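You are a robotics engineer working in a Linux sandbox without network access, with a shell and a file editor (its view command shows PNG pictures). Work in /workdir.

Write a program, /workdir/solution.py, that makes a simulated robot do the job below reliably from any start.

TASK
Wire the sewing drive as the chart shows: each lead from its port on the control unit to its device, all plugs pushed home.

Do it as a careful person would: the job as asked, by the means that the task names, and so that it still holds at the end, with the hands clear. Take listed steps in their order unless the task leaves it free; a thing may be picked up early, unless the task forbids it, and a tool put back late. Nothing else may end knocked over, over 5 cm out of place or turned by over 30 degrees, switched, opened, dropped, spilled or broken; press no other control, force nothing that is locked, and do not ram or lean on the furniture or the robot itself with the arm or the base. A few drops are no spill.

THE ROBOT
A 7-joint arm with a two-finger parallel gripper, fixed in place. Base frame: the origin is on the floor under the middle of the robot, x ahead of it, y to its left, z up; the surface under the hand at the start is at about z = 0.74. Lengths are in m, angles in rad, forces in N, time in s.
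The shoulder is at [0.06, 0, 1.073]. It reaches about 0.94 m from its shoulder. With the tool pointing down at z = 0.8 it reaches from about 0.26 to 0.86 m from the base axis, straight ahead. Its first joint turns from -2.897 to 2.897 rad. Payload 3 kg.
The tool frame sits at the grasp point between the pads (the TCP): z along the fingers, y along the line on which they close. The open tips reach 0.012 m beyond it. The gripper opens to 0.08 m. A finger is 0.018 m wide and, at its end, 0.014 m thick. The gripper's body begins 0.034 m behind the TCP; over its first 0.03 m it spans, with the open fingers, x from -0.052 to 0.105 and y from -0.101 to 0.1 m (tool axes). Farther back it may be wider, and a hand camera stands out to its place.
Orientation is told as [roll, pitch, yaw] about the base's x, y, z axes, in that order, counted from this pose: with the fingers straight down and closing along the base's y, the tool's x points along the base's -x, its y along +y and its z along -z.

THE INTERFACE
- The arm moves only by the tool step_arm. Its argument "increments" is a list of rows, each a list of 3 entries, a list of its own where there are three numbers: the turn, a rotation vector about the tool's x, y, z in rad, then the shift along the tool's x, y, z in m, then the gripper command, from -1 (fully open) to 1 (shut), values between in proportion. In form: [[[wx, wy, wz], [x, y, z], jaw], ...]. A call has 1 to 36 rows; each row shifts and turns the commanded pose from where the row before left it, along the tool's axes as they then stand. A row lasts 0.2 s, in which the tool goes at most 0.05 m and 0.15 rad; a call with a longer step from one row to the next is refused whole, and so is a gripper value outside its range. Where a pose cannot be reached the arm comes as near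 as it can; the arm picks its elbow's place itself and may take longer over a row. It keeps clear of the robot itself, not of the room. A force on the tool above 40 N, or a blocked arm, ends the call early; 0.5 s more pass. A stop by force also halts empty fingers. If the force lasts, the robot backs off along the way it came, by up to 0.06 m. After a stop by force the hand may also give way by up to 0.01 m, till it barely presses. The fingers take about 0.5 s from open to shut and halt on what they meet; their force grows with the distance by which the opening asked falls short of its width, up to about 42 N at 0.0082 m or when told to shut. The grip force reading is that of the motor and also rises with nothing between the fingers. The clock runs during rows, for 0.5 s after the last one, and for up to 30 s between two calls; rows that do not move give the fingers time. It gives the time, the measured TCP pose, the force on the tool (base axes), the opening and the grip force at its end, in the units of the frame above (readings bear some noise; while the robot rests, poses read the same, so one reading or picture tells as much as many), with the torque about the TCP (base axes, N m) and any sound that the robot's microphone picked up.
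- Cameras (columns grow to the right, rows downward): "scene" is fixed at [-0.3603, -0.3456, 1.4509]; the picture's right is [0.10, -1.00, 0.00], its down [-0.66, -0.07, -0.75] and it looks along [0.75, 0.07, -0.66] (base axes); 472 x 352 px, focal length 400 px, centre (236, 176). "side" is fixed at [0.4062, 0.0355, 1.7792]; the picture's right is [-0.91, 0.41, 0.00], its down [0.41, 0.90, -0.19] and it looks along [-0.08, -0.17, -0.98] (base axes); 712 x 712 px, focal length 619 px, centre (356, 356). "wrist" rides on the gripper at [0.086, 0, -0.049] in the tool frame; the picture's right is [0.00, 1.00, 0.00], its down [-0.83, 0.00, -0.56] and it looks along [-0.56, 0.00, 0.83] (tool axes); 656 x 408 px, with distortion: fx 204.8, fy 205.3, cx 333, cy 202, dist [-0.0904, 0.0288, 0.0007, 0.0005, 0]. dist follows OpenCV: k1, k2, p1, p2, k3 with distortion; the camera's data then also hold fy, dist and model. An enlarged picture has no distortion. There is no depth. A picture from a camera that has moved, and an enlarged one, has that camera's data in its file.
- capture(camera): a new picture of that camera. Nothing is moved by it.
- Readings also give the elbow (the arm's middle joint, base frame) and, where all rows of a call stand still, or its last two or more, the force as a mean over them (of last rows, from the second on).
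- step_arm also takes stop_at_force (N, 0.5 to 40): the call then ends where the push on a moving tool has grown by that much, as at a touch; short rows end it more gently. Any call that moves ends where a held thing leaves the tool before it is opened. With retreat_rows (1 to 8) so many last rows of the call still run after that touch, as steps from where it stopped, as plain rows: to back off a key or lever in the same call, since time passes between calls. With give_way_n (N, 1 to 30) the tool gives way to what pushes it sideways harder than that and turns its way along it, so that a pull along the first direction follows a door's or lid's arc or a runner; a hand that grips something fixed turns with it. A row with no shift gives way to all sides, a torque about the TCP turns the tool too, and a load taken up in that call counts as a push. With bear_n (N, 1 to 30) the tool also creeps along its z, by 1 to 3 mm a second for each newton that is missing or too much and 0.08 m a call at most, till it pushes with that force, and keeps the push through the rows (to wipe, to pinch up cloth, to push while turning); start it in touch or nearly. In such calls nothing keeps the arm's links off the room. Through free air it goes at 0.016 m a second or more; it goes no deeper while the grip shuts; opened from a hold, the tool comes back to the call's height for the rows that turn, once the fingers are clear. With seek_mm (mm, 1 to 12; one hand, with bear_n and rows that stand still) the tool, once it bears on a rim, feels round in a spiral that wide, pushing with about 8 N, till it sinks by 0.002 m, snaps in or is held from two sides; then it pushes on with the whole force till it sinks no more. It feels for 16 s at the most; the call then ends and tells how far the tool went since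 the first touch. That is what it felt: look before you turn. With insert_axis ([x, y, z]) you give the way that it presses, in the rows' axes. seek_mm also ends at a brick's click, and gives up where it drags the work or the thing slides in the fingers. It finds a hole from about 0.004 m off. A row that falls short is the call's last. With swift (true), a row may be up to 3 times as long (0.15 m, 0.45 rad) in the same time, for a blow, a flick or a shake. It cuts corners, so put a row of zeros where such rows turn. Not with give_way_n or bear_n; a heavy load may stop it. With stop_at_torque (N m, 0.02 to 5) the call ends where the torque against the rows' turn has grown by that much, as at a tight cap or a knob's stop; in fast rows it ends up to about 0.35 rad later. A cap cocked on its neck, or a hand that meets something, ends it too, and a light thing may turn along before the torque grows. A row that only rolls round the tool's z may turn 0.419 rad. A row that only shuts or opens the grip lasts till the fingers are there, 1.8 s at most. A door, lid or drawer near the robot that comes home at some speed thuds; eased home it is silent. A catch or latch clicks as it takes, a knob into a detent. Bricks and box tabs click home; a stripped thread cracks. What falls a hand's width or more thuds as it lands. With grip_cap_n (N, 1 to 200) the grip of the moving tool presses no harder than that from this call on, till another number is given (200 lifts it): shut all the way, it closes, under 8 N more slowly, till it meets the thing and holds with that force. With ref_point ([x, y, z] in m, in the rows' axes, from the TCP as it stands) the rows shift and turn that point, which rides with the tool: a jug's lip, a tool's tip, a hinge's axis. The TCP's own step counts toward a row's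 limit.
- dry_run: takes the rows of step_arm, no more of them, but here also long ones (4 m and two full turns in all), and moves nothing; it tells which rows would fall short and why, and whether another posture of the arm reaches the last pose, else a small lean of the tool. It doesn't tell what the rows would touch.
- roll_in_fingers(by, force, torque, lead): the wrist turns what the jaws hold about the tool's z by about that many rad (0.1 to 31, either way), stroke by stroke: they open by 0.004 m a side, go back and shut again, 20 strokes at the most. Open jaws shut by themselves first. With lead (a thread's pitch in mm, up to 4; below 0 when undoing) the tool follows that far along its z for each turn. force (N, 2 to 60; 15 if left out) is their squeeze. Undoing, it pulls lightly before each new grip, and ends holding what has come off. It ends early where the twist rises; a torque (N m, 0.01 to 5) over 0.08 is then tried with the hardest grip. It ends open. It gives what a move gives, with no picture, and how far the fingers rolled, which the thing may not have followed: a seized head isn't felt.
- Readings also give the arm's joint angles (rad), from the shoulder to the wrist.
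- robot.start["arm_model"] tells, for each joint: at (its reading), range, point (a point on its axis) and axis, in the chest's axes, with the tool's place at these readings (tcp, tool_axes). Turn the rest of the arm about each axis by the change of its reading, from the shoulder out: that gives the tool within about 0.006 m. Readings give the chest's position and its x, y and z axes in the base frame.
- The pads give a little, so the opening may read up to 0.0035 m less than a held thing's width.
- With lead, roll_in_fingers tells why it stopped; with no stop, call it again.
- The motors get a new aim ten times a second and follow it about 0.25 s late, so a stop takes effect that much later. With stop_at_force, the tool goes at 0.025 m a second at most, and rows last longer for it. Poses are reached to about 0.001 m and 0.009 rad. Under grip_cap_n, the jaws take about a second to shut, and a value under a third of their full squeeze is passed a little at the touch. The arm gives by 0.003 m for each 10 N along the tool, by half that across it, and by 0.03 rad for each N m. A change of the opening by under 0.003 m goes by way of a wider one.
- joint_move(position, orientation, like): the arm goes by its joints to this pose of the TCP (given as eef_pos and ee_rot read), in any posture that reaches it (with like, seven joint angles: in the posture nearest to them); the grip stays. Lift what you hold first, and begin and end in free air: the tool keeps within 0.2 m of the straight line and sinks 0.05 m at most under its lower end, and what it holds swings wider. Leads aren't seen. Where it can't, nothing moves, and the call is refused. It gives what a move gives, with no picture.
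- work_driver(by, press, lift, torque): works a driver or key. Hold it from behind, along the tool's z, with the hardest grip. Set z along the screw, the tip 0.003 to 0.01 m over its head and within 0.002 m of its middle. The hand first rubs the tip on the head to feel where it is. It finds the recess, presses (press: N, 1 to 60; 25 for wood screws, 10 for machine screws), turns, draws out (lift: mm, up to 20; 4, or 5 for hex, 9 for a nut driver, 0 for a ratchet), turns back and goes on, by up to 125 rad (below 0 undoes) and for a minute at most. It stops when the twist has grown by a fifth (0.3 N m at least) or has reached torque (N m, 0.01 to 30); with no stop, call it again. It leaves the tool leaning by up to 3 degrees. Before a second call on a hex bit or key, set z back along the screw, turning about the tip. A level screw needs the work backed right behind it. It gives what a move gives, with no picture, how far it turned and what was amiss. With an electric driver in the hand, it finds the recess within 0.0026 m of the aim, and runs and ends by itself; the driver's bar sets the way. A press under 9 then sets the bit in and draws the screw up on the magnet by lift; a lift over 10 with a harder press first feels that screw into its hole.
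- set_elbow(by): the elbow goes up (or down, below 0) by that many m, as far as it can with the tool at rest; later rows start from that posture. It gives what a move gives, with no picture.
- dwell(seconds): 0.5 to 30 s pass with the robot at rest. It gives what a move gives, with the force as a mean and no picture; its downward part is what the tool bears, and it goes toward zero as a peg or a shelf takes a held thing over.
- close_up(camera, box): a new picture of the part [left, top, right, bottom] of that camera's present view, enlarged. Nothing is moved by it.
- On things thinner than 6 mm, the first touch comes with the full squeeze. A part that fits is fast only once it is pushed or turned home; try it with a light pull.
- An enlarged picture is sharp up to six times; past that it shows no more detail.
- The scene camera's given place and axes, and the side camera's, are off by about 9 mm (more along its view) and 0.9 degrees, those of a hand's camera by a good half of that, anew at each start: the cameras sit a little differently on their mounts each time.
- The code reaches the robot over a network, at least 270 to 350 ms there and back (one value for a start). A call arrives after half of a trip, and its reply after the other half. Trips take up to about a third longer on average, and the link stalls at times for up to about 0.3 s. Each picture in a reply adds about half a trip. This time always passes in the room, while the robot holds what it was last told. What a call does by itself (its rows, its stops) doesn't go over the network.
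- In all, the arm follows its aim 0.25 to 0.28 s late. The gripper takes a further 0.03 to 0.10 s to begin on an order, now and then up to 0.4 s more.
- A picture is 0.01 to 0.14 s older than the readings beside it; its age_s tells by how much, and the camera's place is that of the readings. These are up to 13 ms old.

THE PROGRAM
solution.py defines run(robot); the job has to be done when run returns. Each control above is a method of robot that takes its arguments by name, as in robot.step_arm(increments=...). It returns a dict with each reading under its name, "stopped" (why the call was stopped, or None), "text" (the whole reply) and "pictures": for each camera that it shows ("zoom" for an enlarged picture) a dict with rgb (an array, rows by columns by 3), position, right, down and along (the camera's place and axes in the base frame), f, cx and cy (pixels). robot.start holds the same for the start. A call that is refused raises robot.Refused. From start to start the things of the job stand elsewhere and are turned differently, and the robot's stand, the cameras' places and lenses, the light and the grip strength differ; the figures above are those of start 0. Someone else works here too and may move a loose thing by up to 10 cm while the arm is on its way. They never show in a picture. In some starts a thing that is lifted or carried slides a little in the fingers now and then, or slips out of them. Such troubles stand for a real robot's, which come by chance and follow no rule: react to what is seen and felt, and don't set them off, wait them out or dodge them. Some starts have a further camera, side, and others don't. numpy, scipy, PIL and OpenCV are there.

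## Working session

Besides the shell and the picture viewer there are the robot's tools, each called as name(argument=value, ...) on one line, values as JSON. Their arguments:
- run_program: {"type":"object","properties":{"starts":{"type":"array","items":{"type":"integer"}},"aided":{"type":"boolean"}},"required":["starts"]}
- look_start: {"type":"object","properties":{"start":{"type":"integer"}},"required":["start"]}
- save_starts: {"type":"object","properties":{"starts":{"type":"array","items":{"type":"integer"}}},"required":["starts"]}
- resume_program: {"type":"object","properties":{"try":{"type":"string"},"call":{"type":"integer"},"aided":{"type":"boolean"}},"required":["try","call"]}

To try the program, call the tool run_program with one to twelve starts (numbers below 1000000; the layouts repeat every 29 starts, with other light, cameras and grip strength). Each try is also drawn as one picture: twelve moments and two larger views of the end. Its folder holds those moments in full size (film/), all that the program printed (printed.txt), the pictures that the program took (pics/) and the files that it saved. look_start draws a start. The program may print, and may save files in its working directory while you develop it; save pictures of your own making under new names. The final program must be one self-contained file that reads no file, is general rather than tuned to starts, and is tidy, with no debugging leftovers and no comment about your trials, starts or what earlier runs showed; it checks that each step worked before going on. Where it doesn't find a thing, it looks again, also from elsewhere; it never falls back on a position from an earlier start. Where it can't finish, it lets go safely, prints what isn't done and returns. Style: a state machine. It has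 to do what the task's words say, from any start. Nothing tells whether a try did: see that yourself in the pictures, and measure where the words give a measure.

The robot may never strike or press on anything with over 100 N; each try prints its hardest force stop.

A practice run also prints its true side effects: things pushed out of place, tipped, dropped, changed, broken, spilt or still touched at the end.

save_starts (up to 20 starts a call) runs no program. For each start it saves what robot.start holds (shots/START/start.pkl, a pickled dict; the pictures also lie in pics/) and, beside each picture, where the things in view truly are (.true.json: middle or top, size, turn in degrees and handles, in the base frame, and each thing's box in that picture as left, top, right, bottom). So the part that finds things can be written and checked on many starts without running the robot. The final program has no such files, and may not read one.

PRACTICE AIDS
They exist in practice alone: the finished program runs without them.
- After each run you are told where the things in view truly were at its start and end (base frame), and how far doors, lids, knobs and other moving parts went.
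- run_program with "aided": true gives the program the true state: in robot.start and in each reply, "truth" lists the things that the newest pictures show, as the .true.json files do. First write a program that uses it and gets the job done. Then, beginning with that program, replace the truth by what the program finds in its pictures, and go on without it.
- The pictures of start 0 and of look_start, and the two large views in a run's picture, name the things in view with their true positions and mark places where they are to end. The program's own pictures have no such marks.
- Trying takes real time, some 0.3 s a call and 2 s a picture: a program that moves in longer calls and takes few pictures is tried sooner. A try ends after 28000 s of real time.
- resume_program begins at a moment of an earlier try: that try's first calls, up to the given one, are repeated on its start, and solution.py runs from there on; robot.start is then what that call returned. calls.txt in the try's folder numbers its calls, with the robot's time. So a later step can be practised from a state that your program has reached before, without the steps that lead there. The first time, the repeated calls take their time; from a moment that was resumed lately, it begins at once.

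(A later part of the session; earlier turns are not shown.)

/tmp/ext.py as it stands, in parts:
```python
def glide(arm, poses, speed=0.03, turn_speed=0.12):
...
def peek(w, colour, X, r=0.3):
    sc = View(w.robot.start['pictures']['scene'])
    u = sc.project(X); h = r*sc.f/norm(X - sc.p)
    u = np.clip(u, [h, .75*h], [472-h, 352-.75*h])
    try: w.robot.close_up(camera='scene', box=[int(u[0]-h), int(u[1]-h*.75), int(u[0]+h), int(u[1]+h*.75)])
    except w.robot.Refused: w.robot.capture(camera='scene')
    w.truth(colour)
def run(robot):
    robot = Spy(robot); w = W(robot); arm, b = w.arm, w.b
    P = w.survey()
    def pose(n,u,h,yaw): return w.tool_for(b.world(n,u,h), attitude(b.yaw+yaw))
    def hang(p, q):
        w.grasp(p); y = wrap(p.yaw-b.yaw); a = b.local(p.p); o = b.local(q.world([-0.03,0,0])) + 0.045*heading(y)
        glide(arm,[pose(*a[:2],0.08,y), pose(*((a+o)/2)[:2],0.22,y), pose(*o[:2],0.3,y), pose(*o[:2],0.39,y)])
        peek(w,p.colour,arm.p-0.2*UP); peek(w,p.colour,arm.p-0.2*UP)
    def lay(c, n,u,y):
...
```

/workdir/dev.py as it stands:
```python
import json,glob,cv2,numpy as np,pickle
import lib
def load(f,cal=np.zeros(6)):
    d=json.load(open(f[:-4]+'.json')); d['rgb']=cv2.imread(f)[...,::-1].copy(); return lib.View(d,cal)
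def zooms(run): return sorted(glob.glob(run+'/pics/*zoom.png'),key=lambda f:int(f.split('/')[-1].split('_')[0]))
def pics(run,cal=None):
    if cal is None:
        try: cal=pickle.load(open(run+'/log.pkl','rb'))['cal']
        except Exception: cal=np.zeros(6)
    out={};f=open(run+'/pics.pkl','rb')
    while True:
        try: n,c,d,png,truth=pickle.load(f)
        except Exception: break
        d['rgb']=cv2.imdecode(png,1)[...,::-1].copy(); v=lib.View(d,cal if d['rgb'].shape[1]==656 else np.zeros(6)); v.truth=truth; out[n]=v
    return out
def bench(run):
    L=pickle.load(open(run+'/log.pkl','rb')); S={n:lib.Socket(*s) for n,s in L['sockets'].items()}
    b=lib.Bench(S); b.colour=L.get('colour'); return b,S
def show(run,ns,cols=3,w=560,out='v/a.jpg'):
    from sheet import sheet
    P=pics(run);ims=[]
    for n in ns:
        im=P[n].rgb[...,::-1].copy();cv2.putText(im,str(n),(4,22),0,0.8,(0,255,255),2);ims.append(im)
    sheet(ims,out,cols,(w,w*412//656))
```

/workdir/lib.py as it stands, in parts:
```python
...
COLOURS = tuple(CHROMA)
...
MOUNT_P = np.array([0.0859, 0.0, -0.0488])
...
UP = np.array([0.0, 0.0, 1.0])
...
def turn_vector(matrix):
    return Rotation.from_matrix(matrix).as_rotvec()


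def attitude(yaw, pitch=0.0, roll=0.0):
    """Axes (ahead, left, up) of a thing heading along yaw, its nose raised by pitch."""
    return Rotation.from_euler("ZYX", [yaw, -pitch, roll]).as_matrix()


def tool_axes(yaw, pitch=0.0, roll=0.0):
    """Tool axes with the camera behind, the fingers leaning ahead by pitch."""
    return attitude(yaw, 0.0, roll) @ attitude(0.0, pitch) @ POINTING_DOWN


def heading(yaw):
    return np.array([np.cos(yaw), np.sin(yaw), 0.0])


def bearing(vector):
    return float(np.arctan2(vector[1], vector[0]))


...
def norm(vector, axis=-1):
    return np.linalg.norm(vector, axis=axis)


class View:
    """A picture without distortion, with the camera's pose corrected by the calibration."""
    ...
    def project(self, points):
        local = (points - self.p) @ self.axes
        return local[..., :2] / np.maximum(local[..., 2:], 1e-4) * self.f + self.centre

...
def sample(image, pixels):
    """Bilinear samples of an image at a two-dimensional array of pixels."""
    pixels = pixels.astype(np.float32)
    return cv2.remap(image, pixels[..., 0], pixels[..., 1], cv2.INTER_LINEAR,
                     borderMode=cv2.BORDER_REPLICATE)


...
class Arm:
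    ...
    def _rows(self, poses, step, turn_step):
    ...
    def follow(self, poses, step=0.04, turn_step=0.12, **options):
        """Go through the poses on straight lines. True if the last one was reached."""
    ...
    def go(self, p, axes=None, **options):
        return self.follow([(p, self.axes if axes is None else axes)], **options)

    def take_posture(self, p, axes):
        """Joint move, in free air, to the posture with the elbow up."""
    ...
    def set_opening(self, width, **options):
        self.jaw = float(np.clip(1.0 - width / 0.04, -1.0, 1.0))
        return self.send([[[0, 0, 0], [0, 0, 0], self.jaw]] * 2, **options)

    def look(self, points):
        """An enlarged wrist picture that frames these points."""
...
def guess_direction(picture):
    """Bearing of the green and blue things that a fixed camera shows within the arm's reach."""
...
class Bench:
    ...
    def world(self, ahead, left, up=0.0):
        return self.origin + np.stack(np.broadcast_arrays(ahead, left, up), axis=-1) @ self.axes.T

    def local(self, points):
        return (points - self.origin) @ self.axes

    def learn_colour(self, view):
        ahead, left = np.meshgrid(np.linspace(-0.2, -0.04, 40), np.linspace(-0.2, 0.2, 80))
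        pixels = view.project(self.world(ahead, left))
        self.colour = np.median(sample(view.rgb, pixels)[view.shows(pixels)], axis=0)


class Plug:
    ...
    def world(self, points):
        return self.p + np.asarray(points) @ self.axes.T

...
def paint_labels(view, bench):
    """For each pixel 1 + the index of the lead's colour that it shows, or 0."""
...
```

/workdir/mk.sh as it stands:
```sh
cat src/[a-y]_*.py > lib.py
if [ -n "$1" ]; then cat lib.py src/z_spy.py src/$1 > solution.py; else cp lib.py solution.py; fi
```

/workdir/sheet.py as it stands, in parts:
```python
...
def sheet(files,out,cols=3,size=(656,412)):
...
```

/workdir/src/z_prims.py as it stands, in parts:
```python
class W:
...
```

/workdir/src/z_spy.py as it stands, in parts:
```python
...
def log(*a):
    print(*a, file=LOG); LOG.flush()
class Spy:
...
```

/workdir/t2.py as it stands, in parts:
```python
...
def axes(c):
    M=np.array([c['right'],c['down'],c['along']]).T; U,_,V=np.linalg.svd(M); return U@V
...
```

View /workdir/v/a.jpg

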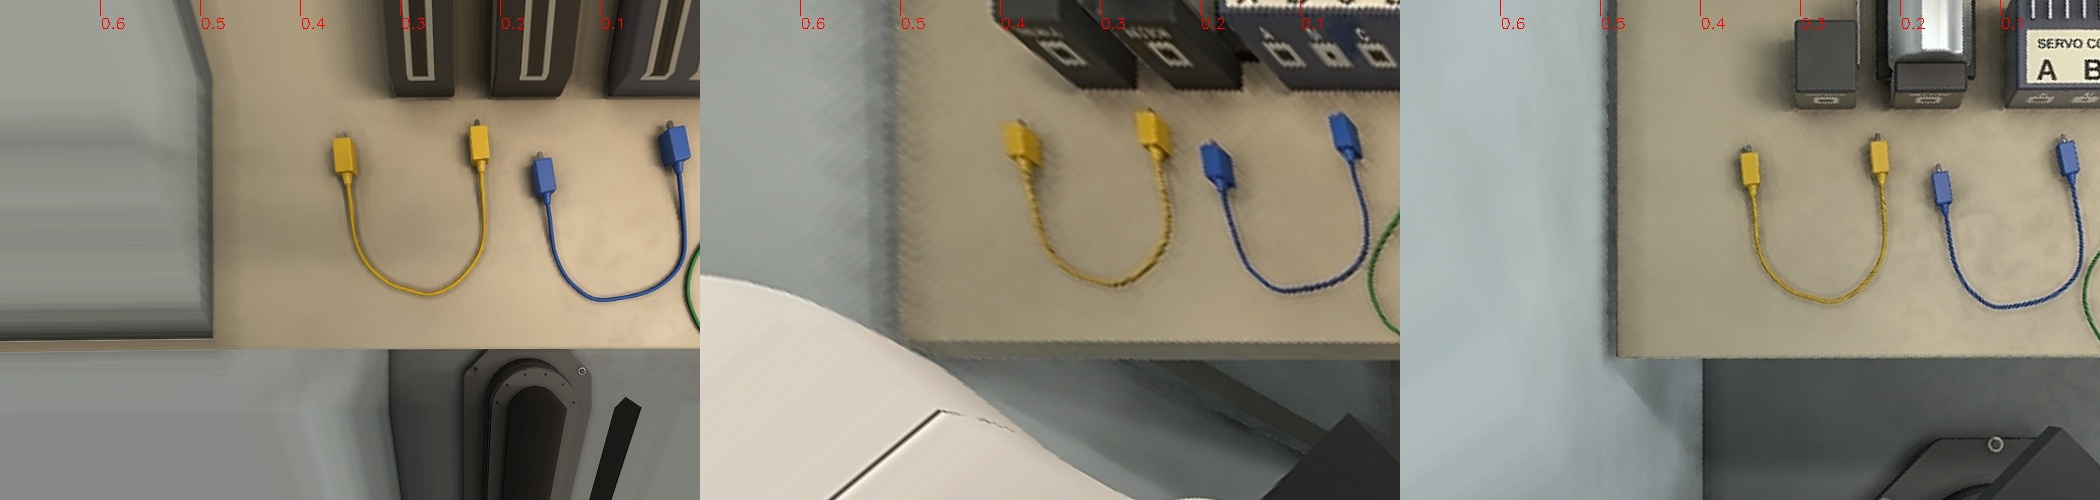

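```bash
cd /workdir && cat > m4.py <<'E'
import pickle,cv2,numpy as np,json,lib,sys
def truth(i):
    T={}
    for c in ['scene','side','wrist']:
        for t in json.load(open(f'shots/{i}/pics/000_{c}.true.json'))['things']:
            T[(t['name'],tuple(t['centre']))]=t
    return list(T.values())
ims=[]
for i in range(29):
    S=pickle.load(open(f'shots/{i}/start.pkl','rb'))
    T=truth(i)
    pl=np.array([t['centre'] for t in T if 'plug' in t['name']]); c=pl.mean(0)
    yaw=np.pi/4*np.sign(c[1]); 
    v=lib.View(S['pictures']['side'])
    u,n=np.meshgrid(np.arange(0.65,-0.0,-0.002),np.arange(0.7,0.15,-0.002))
    X=n[...,None]*lib.heading(yaw)+u[...,None]*lib.heading(yaw+np.pi/2); X[...,2]=0.74
    im=lib.sample(v.rgb,v.project(X))[...,::-1].copy()
    for k in range(25,325,50): cv2.line(im,(k,0),(k,8),(0,0,255),1)
    for k in range(0,275,50): cv2.line(im,(0,k),(8,k),(0,0,255),1)
    cv2.putText(im,str(i),(15,35),0,0.7,(0,255,255),2);ims.append(im)
while len(ims)%6: ims.append(np.zeros_like(ims[0]))
cv2.imwrite('v/a.jpg',np.vstack([np.hstack(ims[k:k+6]) for k in range(0,len(ims),6)]))
E
python3 m4.py
```

```text
(no output)
```

View /workdir/v/a.jpg

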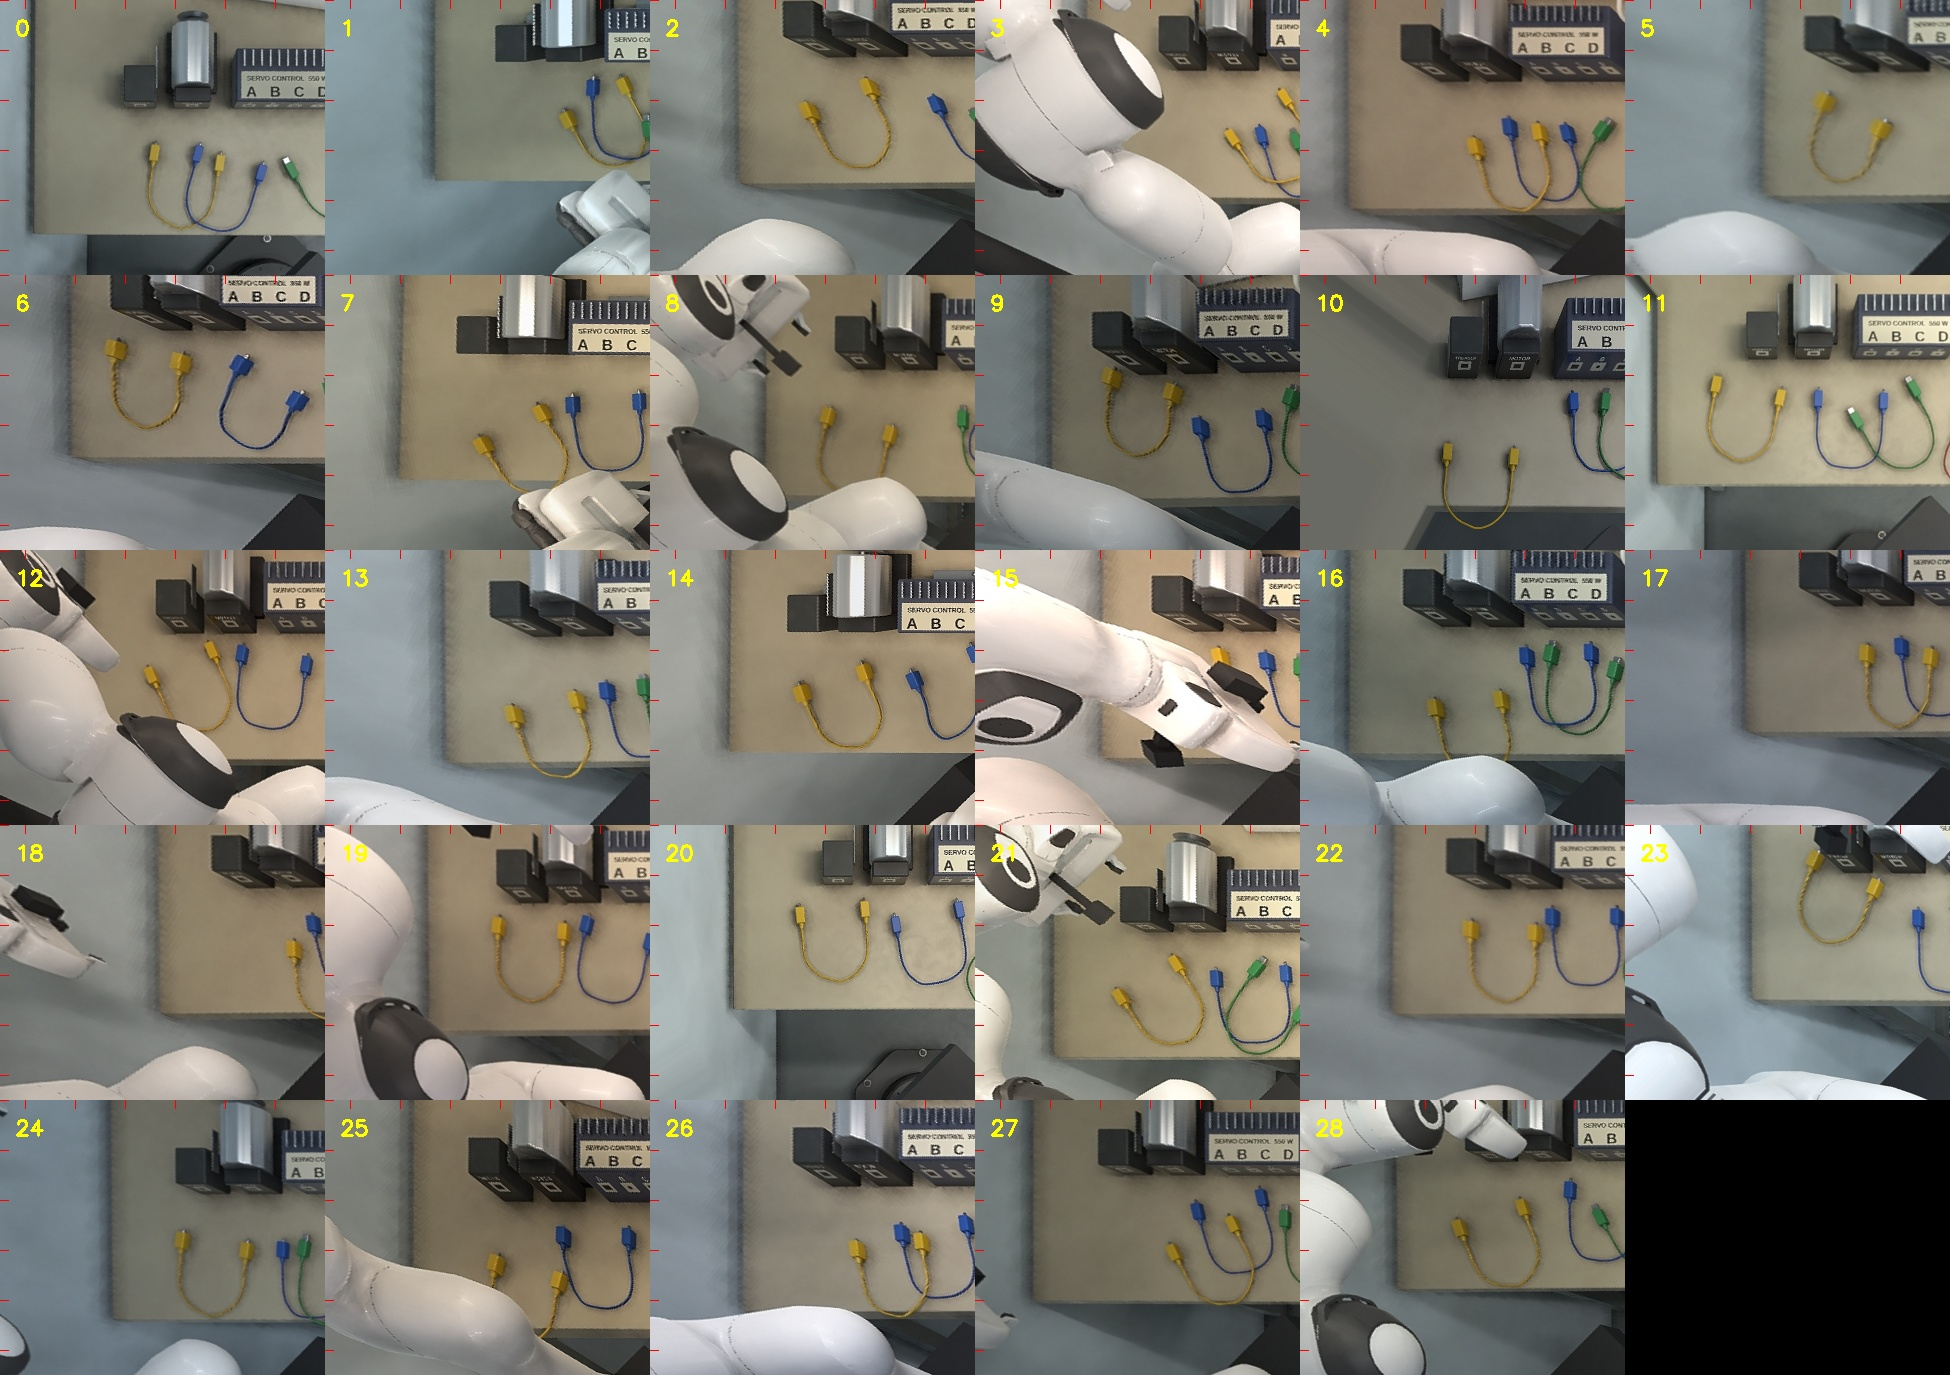

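```bash
cd /workdir && cat > /tmp/ext2.py <<'E'
from scipy.sparse import csgraph, coo_matrix
CELL=0.002
def overview(w):
    arm,b=w.arm,w.b
    R=tool_axes(b.yaw,-0.35); arm.jaw=-1
    arm.go(b.world(-0.14,0.05,0.42)-R@MOUNT_P,R)
    V=[arm.look([b.world(a,u) for a in (-.33,.0) for u in us]) for us in ((-.4,.07),(.03,.5))]
    if b.colour is None: b.learn_colour(V[0])
    u,a=np.meshgrid(np.arange(-0.4,0.5,CELL),np.arange(-0.34,0,CELL))
    L=[cv2.remap(paint_labels(v,b),v.project(b.world(a,u,0.003)).astype(np.float32),None,cv2.INTER_NEAREST) for v in V]
    return np.where(u<0.05,L[0],L[1]), np.stack([a,u],-1), V
def trace(plan,grid,c):
    own=plan==COLOURS.index(c)+1
    m=cv2.dilate(own.astype(np.uint8),np.ones((5,5)))
    lab,k=ndimage.label(m,np.ones((3,3))); m=lab==1+np.argmax(np.bincount(lab.ravel())[1:])
    pts=np.argwhere(m&own)
    from scipy.spatial import cKDTree
    T=cKDTree(pts); G=T.sparse_distance_matrix(T,7.2).tocsr(); G.data=G.data**1.3
    d=csgraph.dijkstra(G,indices=0); i=np.argmax(np.where(np.isfinite(d),d,0))
    d,pre=csgraph.dijkstra(G,indices=i,return_predecessors=True); j=np.argmax(np.where(np.isfinite(d),d,0))
    path=[j]
    while path[-1]!=i: path.append(pre[path[-1]])
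    P=grid[tuple(pts[path].T)]; P=ndimage.gaussian_filter1d(P,3,axis=0,mode='nearest')
    s=np.r_[0,np.cumsum(norm(np.diff(P,axis=0)))]; log('len',s[-1])
    t=np.arange(0,s[-1],0.002); return np.c_[np.interp(t,s,P[:,0]),np.interp(t,s,P[:,1])]
def run(robot):
    robot = Spy(robot); w = W(robot); arm, b = w.arm, w.b
    def pose(n,u,h,yaw,roll=0): return b.world(n,u,h), tool_axes(b.yaw+yaw,0,roll)
    def pick(c):
        plan,grid,V=overview(w); P=trace(plan,grid,c); k=len(P)//2; M=P[k]; t=P[k+5]-P[k-5]; t*=np.sign(t[1]); y=bearing(t)
        tips=(P[0]+P[-1])/2
        log('middle',M,y,tips); w.truth(c)
        arm.jaw=1-0.022/0.04
        arm.follow([pose(*M,0.12,y),pose(*M,0.022,y)])
        arm.go(*pose(*M,0.009,y),step=0.003,stop_at_force=3)
        arm.set_opening(0,grip_cap_n=15); log('width',arm.width); arm.look([arm.p+d for d in (0.03*np.eye(3)).tolist()+(-0.03*np.eye(3)).tolist()])
        glide(arm,[pose(*(M+(tips-M)*f),h,y) for f,h in ((0.1,0.07),(0.3,0.14),(0.6,0.19),(0.85,0.22),(0.85,0.27))],0.02)
        peek(w,c,arm.p-0.12*UP,0.22); log('width',arm.width)
    def lay(c,n,u,reach=0.17):
        y=np.pi/2
        glide(arm,[pose(n,u,0.27,y)]); peek(w,c,arm.p-0.12*UP,0.22)
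        glide(arm,[pose(n-reach*f,u,h,y) for f,h in ((0,0.215),(0.3,0.19),(0.6,0.15))],0.015); peek(w,c,arm.p-0.06*UP,0.22)
        glide(arm,[pose(n-reach*f,u,h,y) for f,h in ((0.85,0.08),(1,0.018))],0.015)
        arm.set_opening(0.022); arm.go(arm.p+0.15*UP); peek(w,c,b.world(n-0.08,u,0.05),0.22)
    pick('yellow'); lay('yellow',0.1,0.39)
    pick('blue'); lay('blue',-0.06,0.38)
    pick('green'); lay('green',-0.05,0.17)
    pick('green'); lay('green',-0.05,0.2,0.19)
    pick('red'); lay('red',-0.05,0.0,0.15)
    pick('red'); lay('red',-0.05,-0.1,0.17)
    overview(w)
E
python3 - <<'E'
s=open('/tmp/ext.py').read(); open('/tmp/ext0.py','w').write(s[:s.index('def run(robot)')])
E
cat src/z_prims.py /tmp/ext0.py /tmp/ext2.py > src/z_dev3.py; sh mk.sh z_dev3.py
```

```text
(no output)
```

run_program(starts=[20], aided=true)

```text
start 20: the program ran to its end; ended at 238 s after 121 calls; force stops 1, the hardest at 40 N; side effects: none; picture: runs/008_start20/film.png
truly, at the start (base frame, m): green lead middle [0.302, 0.25, 0.743]; green plug middle [0.386, 0.317, 0.748], turned -87.0 degrees; green plug middle [0.401, 0.213, 0.748], turned -74.0 degrees; yellow lead middle [0.117, 0.511, 0.743]; yellow plug middle [0.125, 0.622, 0.748], turned -40.0 degrees; yellow plug middle [0.225, 0.538, 0.748], turned -40.0 degrees; red lead middle [0.457, 0.119, 0.743]; red plug middle [0.521, 0.212, 0.748], turned -70.0 degrees; red plug middle [0.566, 0.09, 0.748], turned -70.0 degrees; blue lead middle [0.252, 0.363, 0.743]; blue plug middle [0.247, 0.472, 0.748], turned -36.0 degrees; blue plug middle [0.358, 0.404, 0.748], turned -34.0 degrees; pink footbed middle [0.657, 0.057, 0.762], turned -45.0 degrees; cork midsole middle [0.721, -0.007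, 0.766], turned -45.0 degrees; sole board middle [0.721, -0.007, 0.75], turned -45.0 degrees; heel strap middle [0.767, 0.145, 0.771], turned -45.0 degrees
truly, at the end (base frame, m): green lead middle [0.143, 0.424, 0.743]; green plug middle [0.189, 0.511, 0.748], turned -61.0 degrees; green plug middle [0.233, 0.462, 0.748], turned -32.0 degrees; yellow lead middle [0.126, 0.678, 0.743]; yellow plug middle [0.16, 0.773, 0.748], turned -62.0 degrees; yellow plug middle [0.227, 0.702, 0.748], turned -38.0 degrees; red lead middle [0.363, 0.223, 0.743]; red plug middle [0.396, 0.317, 0.748], turned -55.0 degrees; red plug middle [0.457, 0.265, 0.748], turned -31.0 degrees; blue lead middle [0.018, 0.556, 0.743]; blue plug middle [0.052, 0.65, 0.748], turned -56.0 degrees; blue plug middle [0.113, 0.592, 0.748], turned -34.0 degrees; wiring chart middle [0.589, 0.634, 0.873], turned -54.0 degrees
```

```bash
cd /workdir && sed -n '/#17 /,$p' runs/008_start20/log.txt | grep -E "truth|middle|width |len|stopped" | cut -c1-250; cat >> dev.py <<'E'
def showall(run,sel,cols=5,size=(400,300)):
    from sheet import sheet
    P=pics(run);ims=[]
    for n in P:
        if sel(n,P[n]):
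            im=P[n].rgb[...,::-1].copy();cv2.putText(im,str(n),(4,22),0,0.8,(0,255,255),2);ims.append(im)
    sheet(ims,'v/a.jpg',cols,size)
E
python3 -c "
import dev
dev.showall('runs/008_start20',lambda n,v:n>16 and (v.rgb.shape[1]!=656 or n<26 or n>118),6,(330,248))
"
```

```text
len 0.3794407252195627
middle [-0.19160996  0.27297674] 1.4909964815707644 [-0.04096871  0.29846438]
  truth [([-0.0613, 0.3512, 0.008], 5, 90, [0.74, 0.756]), ([-0.0499, 0.2211, 0.008], 5, 90, [0.74, 0.756])]
   #21 step_arm t=35.0 p=[0.0893, 0.4737, 0.7526] q=[1.29, 0.49, 0.16, 2.42, -0.31, 0.25, -0.54] F=[0.1, 0.1, -0.1] w=0.022 ["stopped in row 5: the force on the tool changed by as much as was asked; the commanded pose now lies on the row's line, as f
width 0.0032
  truth [([-0.0443, 0.3442, 0.114], -4, 3, [0.828, 0.88]), ([-0.0485, 0.2438, 0.117], -4, 4, [0.83, 0.883])]
width 0.0032
  truth [([0.1091, 0.4298, 0.114], -1, 5, [0.827, 0.88]), ([0.1063, 0.3463, 0.117], 0, 3, [0.831, 0.883])]
  truth [([0.0264, 0.4375, 0.022], -9, 32, [0.734, 0.79]), ([0.0278, 0.3399, 0.022], 8, 32, [0.734, 0.79])]
  truth [([0.0681, 0.4326, 0.008], -15, 90, [0.74, 0.756]), ([0.0667, 0.3364, 0.008], 6, 90, [0.74, 0.756])]
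len 0.38094000072007156
middle [-0.19390938  0.07062317] 1.7969107283677024 [-0.05076033  0.10359709]
  truth [([-0.081, 0.1589, 0.008], 9, 90, [0.74, 0.756]), ([-0.0506, 0.0323, 0.008], 11, 90, [0.74, 0.756])]
   #38 step_arm t=70.1 p=[0.2295, 0.3291, 0.7525] q=[1.09, 0.36, 0.0, 2.75, 0.01, 0.04, -1.5] F=[0.3, 0.2, -0.3] w=0.0221 ["stopped in row 5: the force on the tool changed by as much as was asked; the commanded pose now lies on the row's line, as far
width 0.0036
  truth [([-0.0718, 0.144, 0.116], 13, 2, [0.829, 0.882]), ([-0.052, 0.0564, 0.114], 12, 1, [0.828, 0.88])]
width 0.0036
  truth [([-0.0493, 0.417, 0.112], 1, 5, [0.826, 0.879]), ([-0.0485, 0.3385, 0.111], 0, 3, [0.824, 0.877])]
  truth [([-0.1271, 0.4255, 0.022], -7, 32, [0.734, 0.79]), ([-0.1291, 0.3328, 0.022], 7, 33, [0.734, 0.79])]
  truth [([-0.0931, 0.4226, 0.008], -11, 90, [0.74, 0.756]), ([-0.091, 0.3385, 0.008], 11, 90, [0.74, 0.756])]
len 0.3746329026950424
middle [-0.23509119 -0.00873611] 0.9197136624886004 [-0.111633   -0.09767974]
  truth [([-0.0922, -0.049, 0.008], -42, 90, [0.74, 0.756]), ([-0.1551, -0.1332, 0.008], -29, 90, [0.74, 0.756])]
   #55 step_arm t=104.5 p=[0.2558, 0.245, 0.7525] q=[0.9, 0.31, 0.09, 2.9, 0.35, -0.08, -1.07] F=[1.1, -0.5, -0.6] w=0.0219 ["stopped in row 5: the force on the tool changed by as much as was asked; the commanded pose now lies on the row's line, as f
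width 0.0029
  truth [([-0.1064, -0.0575, 0.112], -38, 7, [0.823, 0.881]), ([-0.1502, -0.0999, 0.109], -39, 12, [0.82, 0.878])]
width 0.0029
  truth [([-0.0612, 0.2013, 0.114], 0, 11, [0.825, 0.883]), ([-0.0562, 0.1257, 0.111], 0, 6, [0.822, 0.879])]
  truth [([-0.1227, 0.2105, 0.024], -14, 41, [0.735, 0.792]), ([-0.1262, 0.1235, 0.024], 15, 41, [0.735, 0.792])]
  truth [([-0.0796, 0.1928, 0.008], -20, 90, [0.74, 0.756]), ([-0.076, 0.1412, 0.008], 18, 90, [0.74, 0.756])]
len 0.37520913605748546
middle [-0.21930535  0.1674528 ] 1.6734442693330247 [-0.06687179  0.16988933]
  truth [([-0.0796, 0.1928, 0.008], -20, 90, [0.74, 0.756]), ([-0.076, 0.1412, 0.008], 18, 90, [0.74, 0.756])]
   #72 step_arm t=139.9 p=[0.143, 0.3799, 0.7525] q=[1.43, 0.38, -0.03, 2.7, 0.17, 0.07, -1.23] F=[-0.1, 1.0, -0.1] w=0.0225 ['stops so far: 1, the hardest at 40 N', 'stopped in row 4: the force on the tool passed its limit at 40 N (the readings are 
width 0.0035
  truth [([-0.1051, 0.2013, 0.11], 7, 11, [0.821, 0.879]), ([-0.093, 0.1299, 0.112], 6, 7, [0.823, 0.881])]
width 0.0035
  truth [([-0.0457, 0.2353, 0.108], 0, 6, [0.82, 0.876]), ([-0.0478, 0.1639, 0.11], 0, 6, [0.822, 0.878])]
  truth [([-0.1277, 0.2423, 0.023], -14, 43, [0.735, 0.791]), ([-0.1347, 0.1532, 0.024], 13, 41, [0.735, 0.792])]
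  truth [([-0.0945, 0.2275, 0.008], -16, 90, [0.74, 0.756]), ([-0.098, 0.1617, 0.008], 13, 90, [0.74, 0.756])]
len 0.3857307493275521
middle [-0.22078908 -0.22062829] 1.0925522338083278 [-0.08909122 -0.2963768 ]
  truth [([-0.071, -0.2187, 0.008], -25, 90, [0.74, 0.756]), ([-0.1254, -0.3368, 0.008], -25, 90, [0.74, 0.756])]
   #89 step_arm t=173.7 p=[0.4172, 0.1071, 0.7521] q=[0.7, 0.39, -0.23, 2.68, 0.83, 0.12, -2.21] F=[-0.5, 0.6, -0.1] w=0.0224 ['stops so far: 1, the hardest at 40 N', "stopped in row 5: the force on the tool changed by as much as was asked; the comma
width 0.003
  truth [([-0.0886, -0.2449, 0.118], -28, 3, [0.83, 0.886]), ([-0.1346, -0.3276, 0.111], -28, 4, [0.823, 0.879])]
width 0.003
  truth [([-0.0527, 0.0344, 0.112], 0, 8, [0.824, 0.881]), ([-0.0512, -0.0433, 0.107], -1, 5, [0.818, 0.875])]
  truth [([-0.1135, 0.05, 0.025], -8, 33, [0.736, 0.795]), ([-0.1135, -0.0476, 0.024], 12, 38, [0.736, 0.793])]
  truth [([-0.0633, 0.0465, 0.008], -10, 90, [0.74, 0.756]), ([-0.0562, -0.0313, 0.008], 15, 90, [0.74, 0.756])]
len 0.3767279006523589
middle [-0.19799213 -0.00063415] 1.5882788076876084 [-0.0476725   0.00797656]
  truth [([-0.0633, 0.0465, 0.008], -10, 90, [0.74, 0.756]), ([-0.0562, -0.0313, 0.008], 15, 90, [0.74, 0.756])]
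   #106 step_arm t=209.8 p=[0.277, 0.2783, 0.7523] q=[1.1, 0.35, -0.04, 2.77, 0.64, 0.03, -1.96] F=[0.0, -0.4, 0.0] w=0.0224 ['stops so far: 1, the hardest at 40 N', "stopped in row 5: the force on the tool changed by as much as was asked; the comman
width 0.0032
  truth [([-0.0711, 0.05, 0.114], 1, 4, [0.826, 0.882]), ([-0.0753, -0.0334, 0.11], 0, 6, [0.821, 0.878])]
width 0.0032
  truth [([-0.0526, -0.0589, 0.113], 0, 5, [0.825, 0.882]), ([-0.0561, -0.1402, 0.11], -1, 7, [0.821, 0.879])]
  truth [([-0.1191, -0.0518, 0.024], -9, 37, [0.736, 0.793]), ([-0.1212, -0.1459, 0.024], 11, 40, [0.735, 0.792])]
  truth [([-0.0852, -0.0561, 0.008], -10, 90, [0.74, 0.756]), ([-0.0788, -0.136, 0.008], 14, 90, [0.74, 0.756])]
```

View /workdir/v/a.jpg

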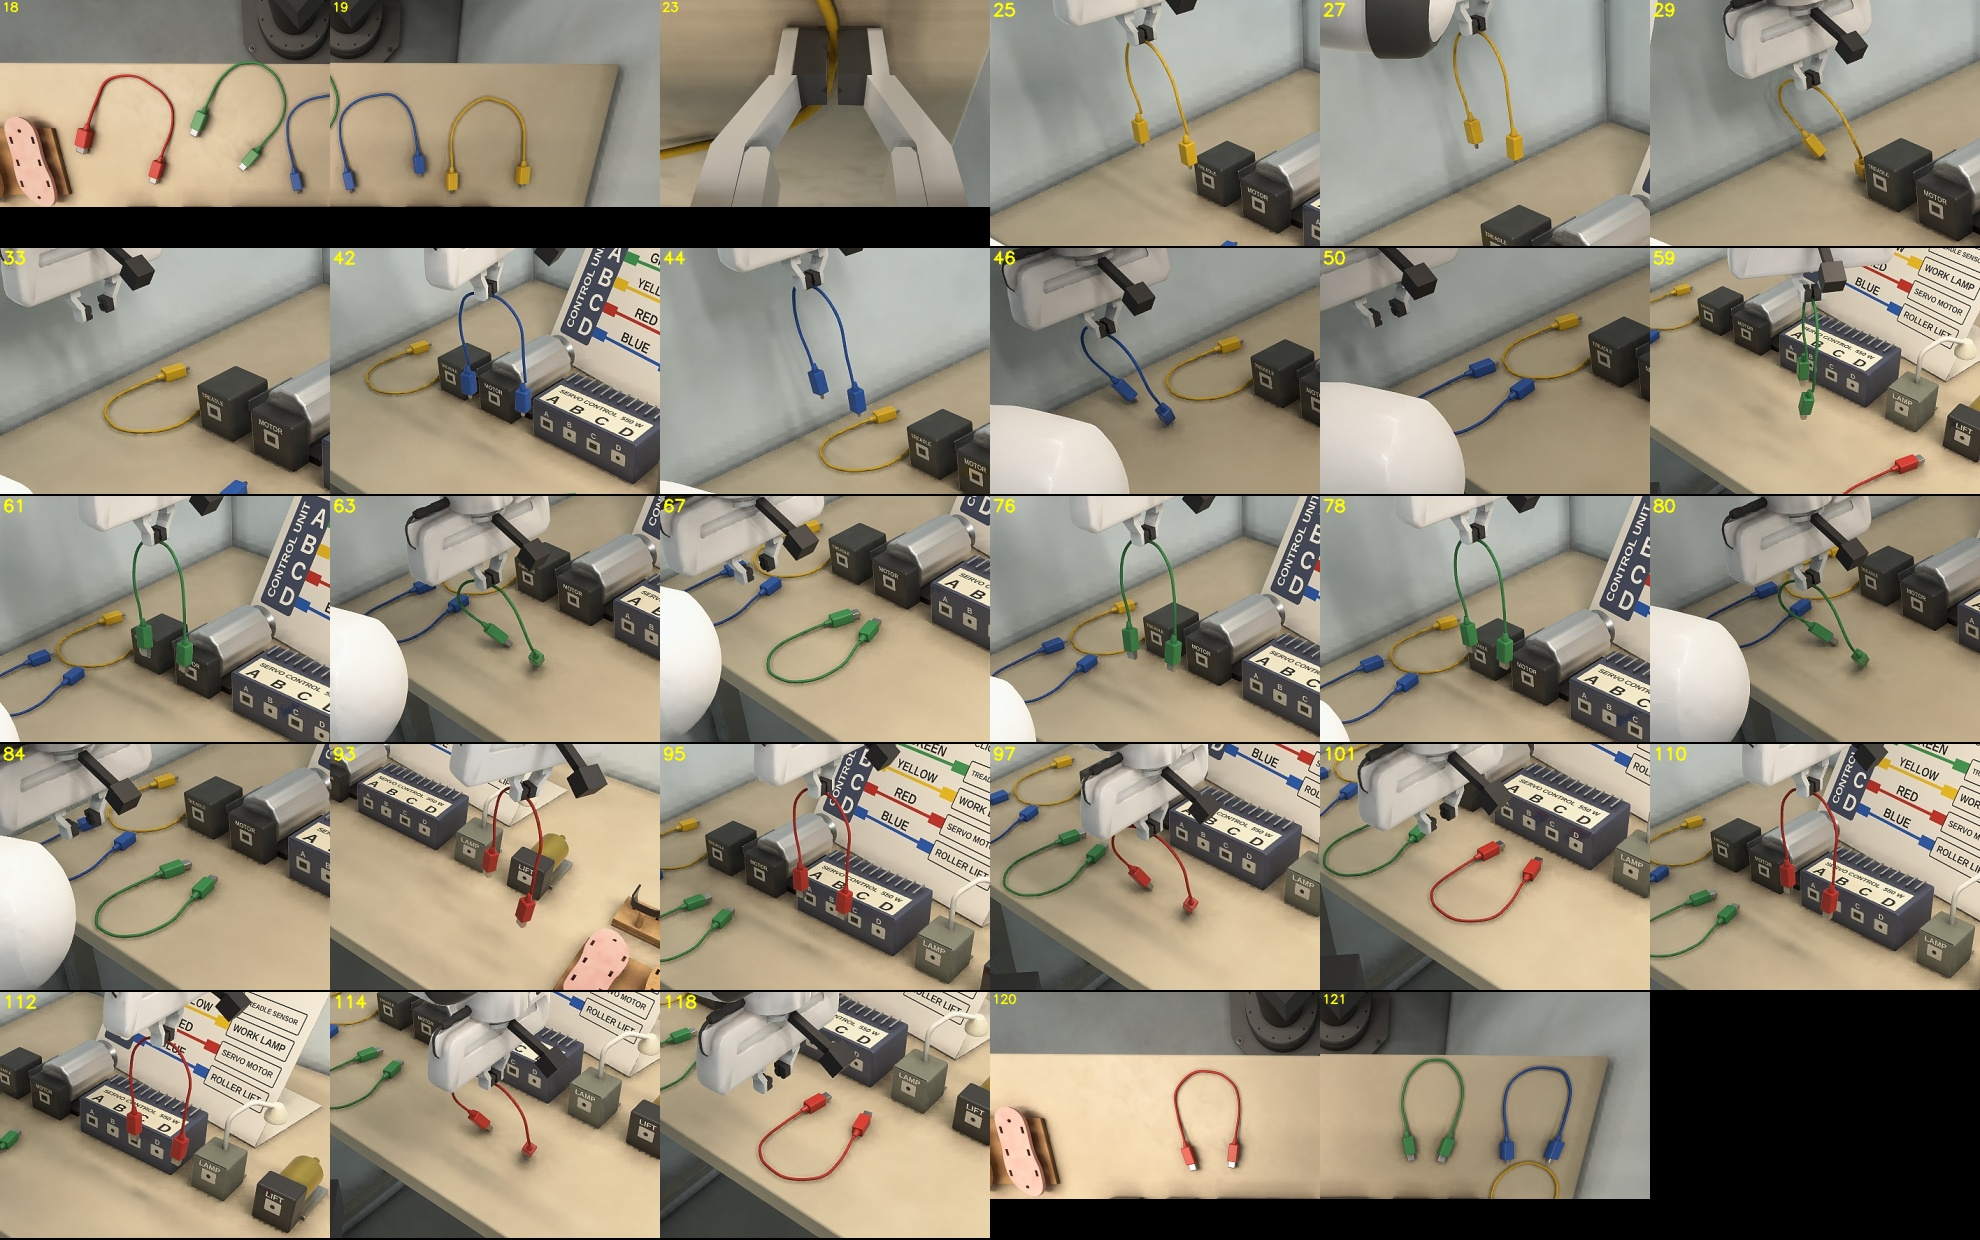

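```bash
cd /workdir && cat > t8.py <<'E'
import pickle,numpy as np,lib
from scipy.optimize import least_squares
S=pickle.load(open('shots/0/start.pkl','rb')); M=S['arm_model']
print(M)
for i in range(29):
    s=pickle.load(open(f'shots/{i}/start.pkl','rb')); y=np.pi/4*np.sign(lib.guess_direction(s['pictures']['scene']))
    p=np.array(s['eef_pos']); print(i,round(lib.guess_direction(s['pictures']['scene']),2),(p@lib.attitude(y)).round(2),s['ee_rot'],np.round(s['joint angles'],1), s['chest position'])
E
python3 t8.py
```

```text
{'at': [-1.27461, -0.13369, -0.04835, 2.23612, -0.0075, 1.03899, -1.31842], 'range': [[-2.86234, 2.86234], [-1.72788, 1.72788], [-2.86234, 2.86234], [0.10472, 3.03687], [-2.86234, 2.86234], [-0.57596, 3.12414], [-3.64774, 2.07694]], 'point': [[0.06, 0.0, 0.0], [0.06, 0.0, 0.0], [0.0477, 0.0403, 0.3132], [0.0677, -0.039, 0.3242], [0.1601, -0.4002, 0.2006], [0.1601, -0.4002, 0.2006], [0.1821, -0.4854, 0.0936]], 'axis': [[0.0, 0.0, 1.0], [0.9565, 0.2919, 0.0], [-0.0389, 0.1275, 0.9911], [0.9693, 0.2458, 0.0064], [0.215, -0.8347, -0.507], [0.9684, 0.2494, 0.0], [0.0001, -0.0002, -1.0]], 'slides': [False, False, False, False, False, False, False], 'tcp': [0.1821, -0.4854, -0.0064], 'tool_axes': [[-1.0, 0.0003, -0.0001], [0.0003, 1.0, -0.0002], [0.0001, -0.0002, -1.0]]}
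0 -0.49 [ 0.47 -0.21  1.07] [0.0, 0.0, 0.0] [-1.3 -0.1 -0.   2.2 -0.   1.  -1.3] [-0.0001, -0.0, 1.073]
1 0.57 [ 0.42 -0.24  1.05] [0.0, 0.0, 0.0] [ 0.3 -0.3  0.   2.5  0.   1.   0.3] [0.0001, -0.0, 1.0728]
2 0.7 [0.43 0.29 1.01] [0.002, 0.0, 0.0] [ 1.5 -0.   0.   2.3  0.   0.9  1.5] [0.0001, 0.0001, 1.0729]
3 0.69 [0.5  0.2  1.04] [0.0, 0.0, 0.0] [ 1.2 -0.1  0.   2.2  0.   1.   1.3] [-0.0, 0.0001, 1.0731]
4 0.83 [0.29 0.34 1.02] [0.0, 0.0, 0.0] [ 0.7 -0.4  1.   2.4  0.4  1.   1.5] [0.0001, 0.0001, 1.073]
5 0.6 [0.52 0.18 1.11] [0.0, 0.0, 0.0] [ 1.2 -0.1  0.   2.1  0.   1.2  1.2] [0.0001, 0.0001, 1.0731]
6 0.7 [0.56 0.02 1.04] [0.0, 0.0, 0.0] [ 0.9 -0.   0.   2.2  0.   1.   0.9] [-0.0, 0.0001, 1.073]
7 0.45 [ 0.33 -0.28  1.05] [0.0, 0.0, 0.0] [ 0.1 -0.5  0.   2.6  0.   1.   0.1] [-0.0, 0.0001, 1.073]
8 -0.91 [0.36 0.18 1.02] [0.0, 0.0, 0.0] [-0.4 -0.6 -0.   2.8 -0.   1.  -0.4] [0.0001, 0.0001, 1.0731]
9 0.83 [ 0.46 -0.16  1.05] [0.0, 0.0, 0.0] [ 0.5 -0.3  0.   2.5  0.   1.   0.5] [-0.0, -0.0, 1.0728]
10 -0.77 [0.45 0.25 1.1 ] [0.0, 0.0, 0.0] [-0.  -0.3 -0.3  2.3 -0.1  1.1 -0.2] [-0.0001, -0.0, 1.073]
11 1.13 [ 0.48 -0.14  1.1 ] [0.0, 0.0, 0.0] [ 0.5 -0.3  0.   2.3  0.   1.1  0.6] [0.0, 0.0001, 1.0729]
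12 0.75 [0.33 0.22 1.09] [0.0, 0.0, 0.0] [ 1.3 -0.5  0.2  2.5  0.1  1.1  1.4] [0.0001, -0.0002, 1.0729]
13 0.69 [ 0.49 -0.21  1.09] [0.0, 0.0, 0.0] [ 0.4 -0.2  0.   2.2  0.   1.1  0.4] [0.0, 0.0001, 1.0729]
14 0.57 [ 0.32 -0.31  1.05] [0.0, 0.0, 0.0] [ 0.  -0.5 -0.   2.6 -0.   1.   0. ] [0.0, 0.0001, 1.073]
15 0.68 [ 0.21 -0.32  1.05] [0.0, 0.0, 0.0] [-0.1 -0.7 -0.2  2.8 -0.1  1.1 -0.1] [-0.0001, 0.0001, 1.0729]
16 0.93 [0.5  0.16 1.06] [0.0, 0.0, 0.0] [ 1.2 -0.1  0.   2.2  0.   1.   1.2] [0.0001, -0.0, 1.0729]
17 0.62 [ 0.51 -0.05  1.11] [0.0, 0.0, 0.0] [ 0.7 -0.3  0.   2.3  0.   1.1  0.8] [0.0, 0.0001, 1.0731]
18 0.54 [0.34 0.18 1.02] [0.0, 0.0, 0.0] [ 1.3 -0.5  0.1  2.7  0.1  0.9  1.4] [0.0, -0.0003, 1.0731]
19 0.64 [ 0.46 -0.07  1.12] [0.0, 0.0, 0.0] [ 0.7 -0.4  0.   2.4  0.   1.2  0.7] [0.0002, 0.0002, 1.073]
20 0.73 [ 0.38 -0.31  1.03] [0.0, 0.0, 0.0] [ 0.1 -0.3  0.   2.5  0.   0.9  0.1] [0.0, 0.0, 1.073]
21 -0.61 [0.45 0.13 1.06] [0.0, 0.0, 0.0] [-0.1 -0.4 -0.5  2.5 -0.2  1.  -0.4] [0.0, 0.0, 1.073]
22 0.72 [0.38 0.27 1.05] [0.0, 0.0, 0.0] [ 1.2 -0.2  0.3  2.4  0.1  1.   1.4] [-0.0001, 0.0, 1.0731]
23 0.61 [ 0.47 -0.11  1.04] [0.0, 0.0, 0.0] [ 0.6 -0.3  0.   2.5  0.   1.   0.6] [-0.0001, -0.0, 1.0729]
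24 -0.84 [0.46 0.29 1.11] [0.0, 0.0, 0.0] [-0.  -0.2 -0.2  2.2 -0.1  1.2 -0.2] [0.0, -0.0001, 1.0731]
25 -0.81 [ 0.54 -0.06  1.01] [0.0, 0.0, 0.0] [-0.9 -0.  -0.   2.3 -0.   0.9 -1. ] [0.0001, -0.0003, 1.0732]
26 0.71 [ 0.43 -0.06  1.11] [0.0, 0.0, 0.0] [ 0.9 -0.5 -0.2  2.5 -0.1  1.2  0.8] [0.0001, -0.0001, 1.0733]
27 0.85 [0.24 0.3  1.07] [0.0, 0.0, 0.0] [ 1.3 -0.5  0.5  2.5  0.3  1.1  1.6] [0.0001, 0.0, 1.0731]
28 0.77 [0.56 0.04 1.02] [0.0, 0.0, 0.0] [ 0.9 -0.   0.   2.2  0.   0.9  0.9] [0.0002, -0.0, 1.073]
```

```bash
cd /workdir && python3 - <<'E'
s=open('/tmp/ext2.py').read(); open('/tmp/ext2h.py','w').write(s[:s.index('def run(robot)')])
E
cat > /tmp/ext3.py <<'E'
def run(robot):
    robot = Spy(robot); w = W(robot); arm, b = w.arm, w.b
    def pose(n,u,h,yaw,roll=0): return b.world(n,u,h), tool_axes(b.yaw+yaw,0,roll)
    sh=b.local(np.array([0.06,0,0])); log('shoulder',sh)
    if sh[0]>-0.47:
        for u in (0,0.1,-0.1):
            arm.take_posture(*pose(-0.1,sh[1]+u,0.2,np.pi/2))
            for r in (0.30,0.27,0.25,0.23,0.21,0.19):
                n=sh[0]+np.sqrt(r*r-u*u)
                if n<-0.3: break
                P=pose(n,sh[1]+u,0.035,np.pi/2)
                log(r,u,robot.dry_run(increments=arm._rows([P],0.5,0.5))['text'].replace('\n',' | ')[:300])
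                log('   ok',arm.go(*P), (arm.p-P[0]).round(4), turn_vector(arm.axes.T@P[1]).round(3))
            robot.capture(camera='scene')
            arm.go(*pose(-0.1,sh[1]+u,0.2,np.pi/2))
        return
    def pick(c,s):
        plan,grid,V=overview(w); P=trace(plan,grid,c)
        if P[0,1]>P[-1,1]: P=P[::-1]
        k=len(P)//2+int(s/0.002); M=P[k]; t=P[k+5]-P[k-5]; y=bearing(t)
        tips=(P[0]+P[-1])/2
        log('middle',s,M,y,tips); w.truth(c)
        arm.jaw=1-0.018/0.04
        arm.follow([pose(*M,0.12,y),pose(*M,0.025,y),pose(*M,0.017,y)])
        arm.go(*pose(*M,0.011,y),step=0.001,stop_at_force=2.5)
        arm.set_opening(0,grip_cap_n=15); log('width',arm.width)
        k=1+abs(s)/0.22
        glide(arm,[pose(*(M+(tips-M)*f),h*k,y) for f,h in ((0.1,0.07),(0.3,0.14),(0.6,0.19),(0.8,0.235))],0.025)
    def lay(c,s,u,side,nb=-0.225):
        y=np.pi/2; a=abs(s)
        path=[pose(nb+dn+a*e*0.3,u+s*(0.3-e*side),h+a*e,y) for dn,h,e in ((0.125,0.235,1),(0.119,0.19,1),(0.068,0.15,0.6),(0.026,0.08,0.2),(0,0.02,0))]
        glide(arm,path[:1]); peek(w,c,arm.p-0.12*UP,0.22)
        glide(arm,path[1:],0.02)
        arm.set_opening(0.022); arm.go(arm.p+0.15*UP); peek(w,c,b.world(nb+0.08,u,0.05),0.22)
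    for s,side in ((0.03,0),(0,0),(-0.05,0),(0,0),(0.05,0.7),(0,0),(0.08,0),(0,0),(0.08,0.7),(0,0),(0.11,0.7),(0,0)):
        pick('yellow',s); lay('yellow',s,0.3,side)
E
cat src/z_prims.py /tmp/ext0.py /tmp/ext2h.py /tmp/ext3.py > src/z_dev3.py; sh mk.sh z_dev3.py
```

```text
(no output)
```

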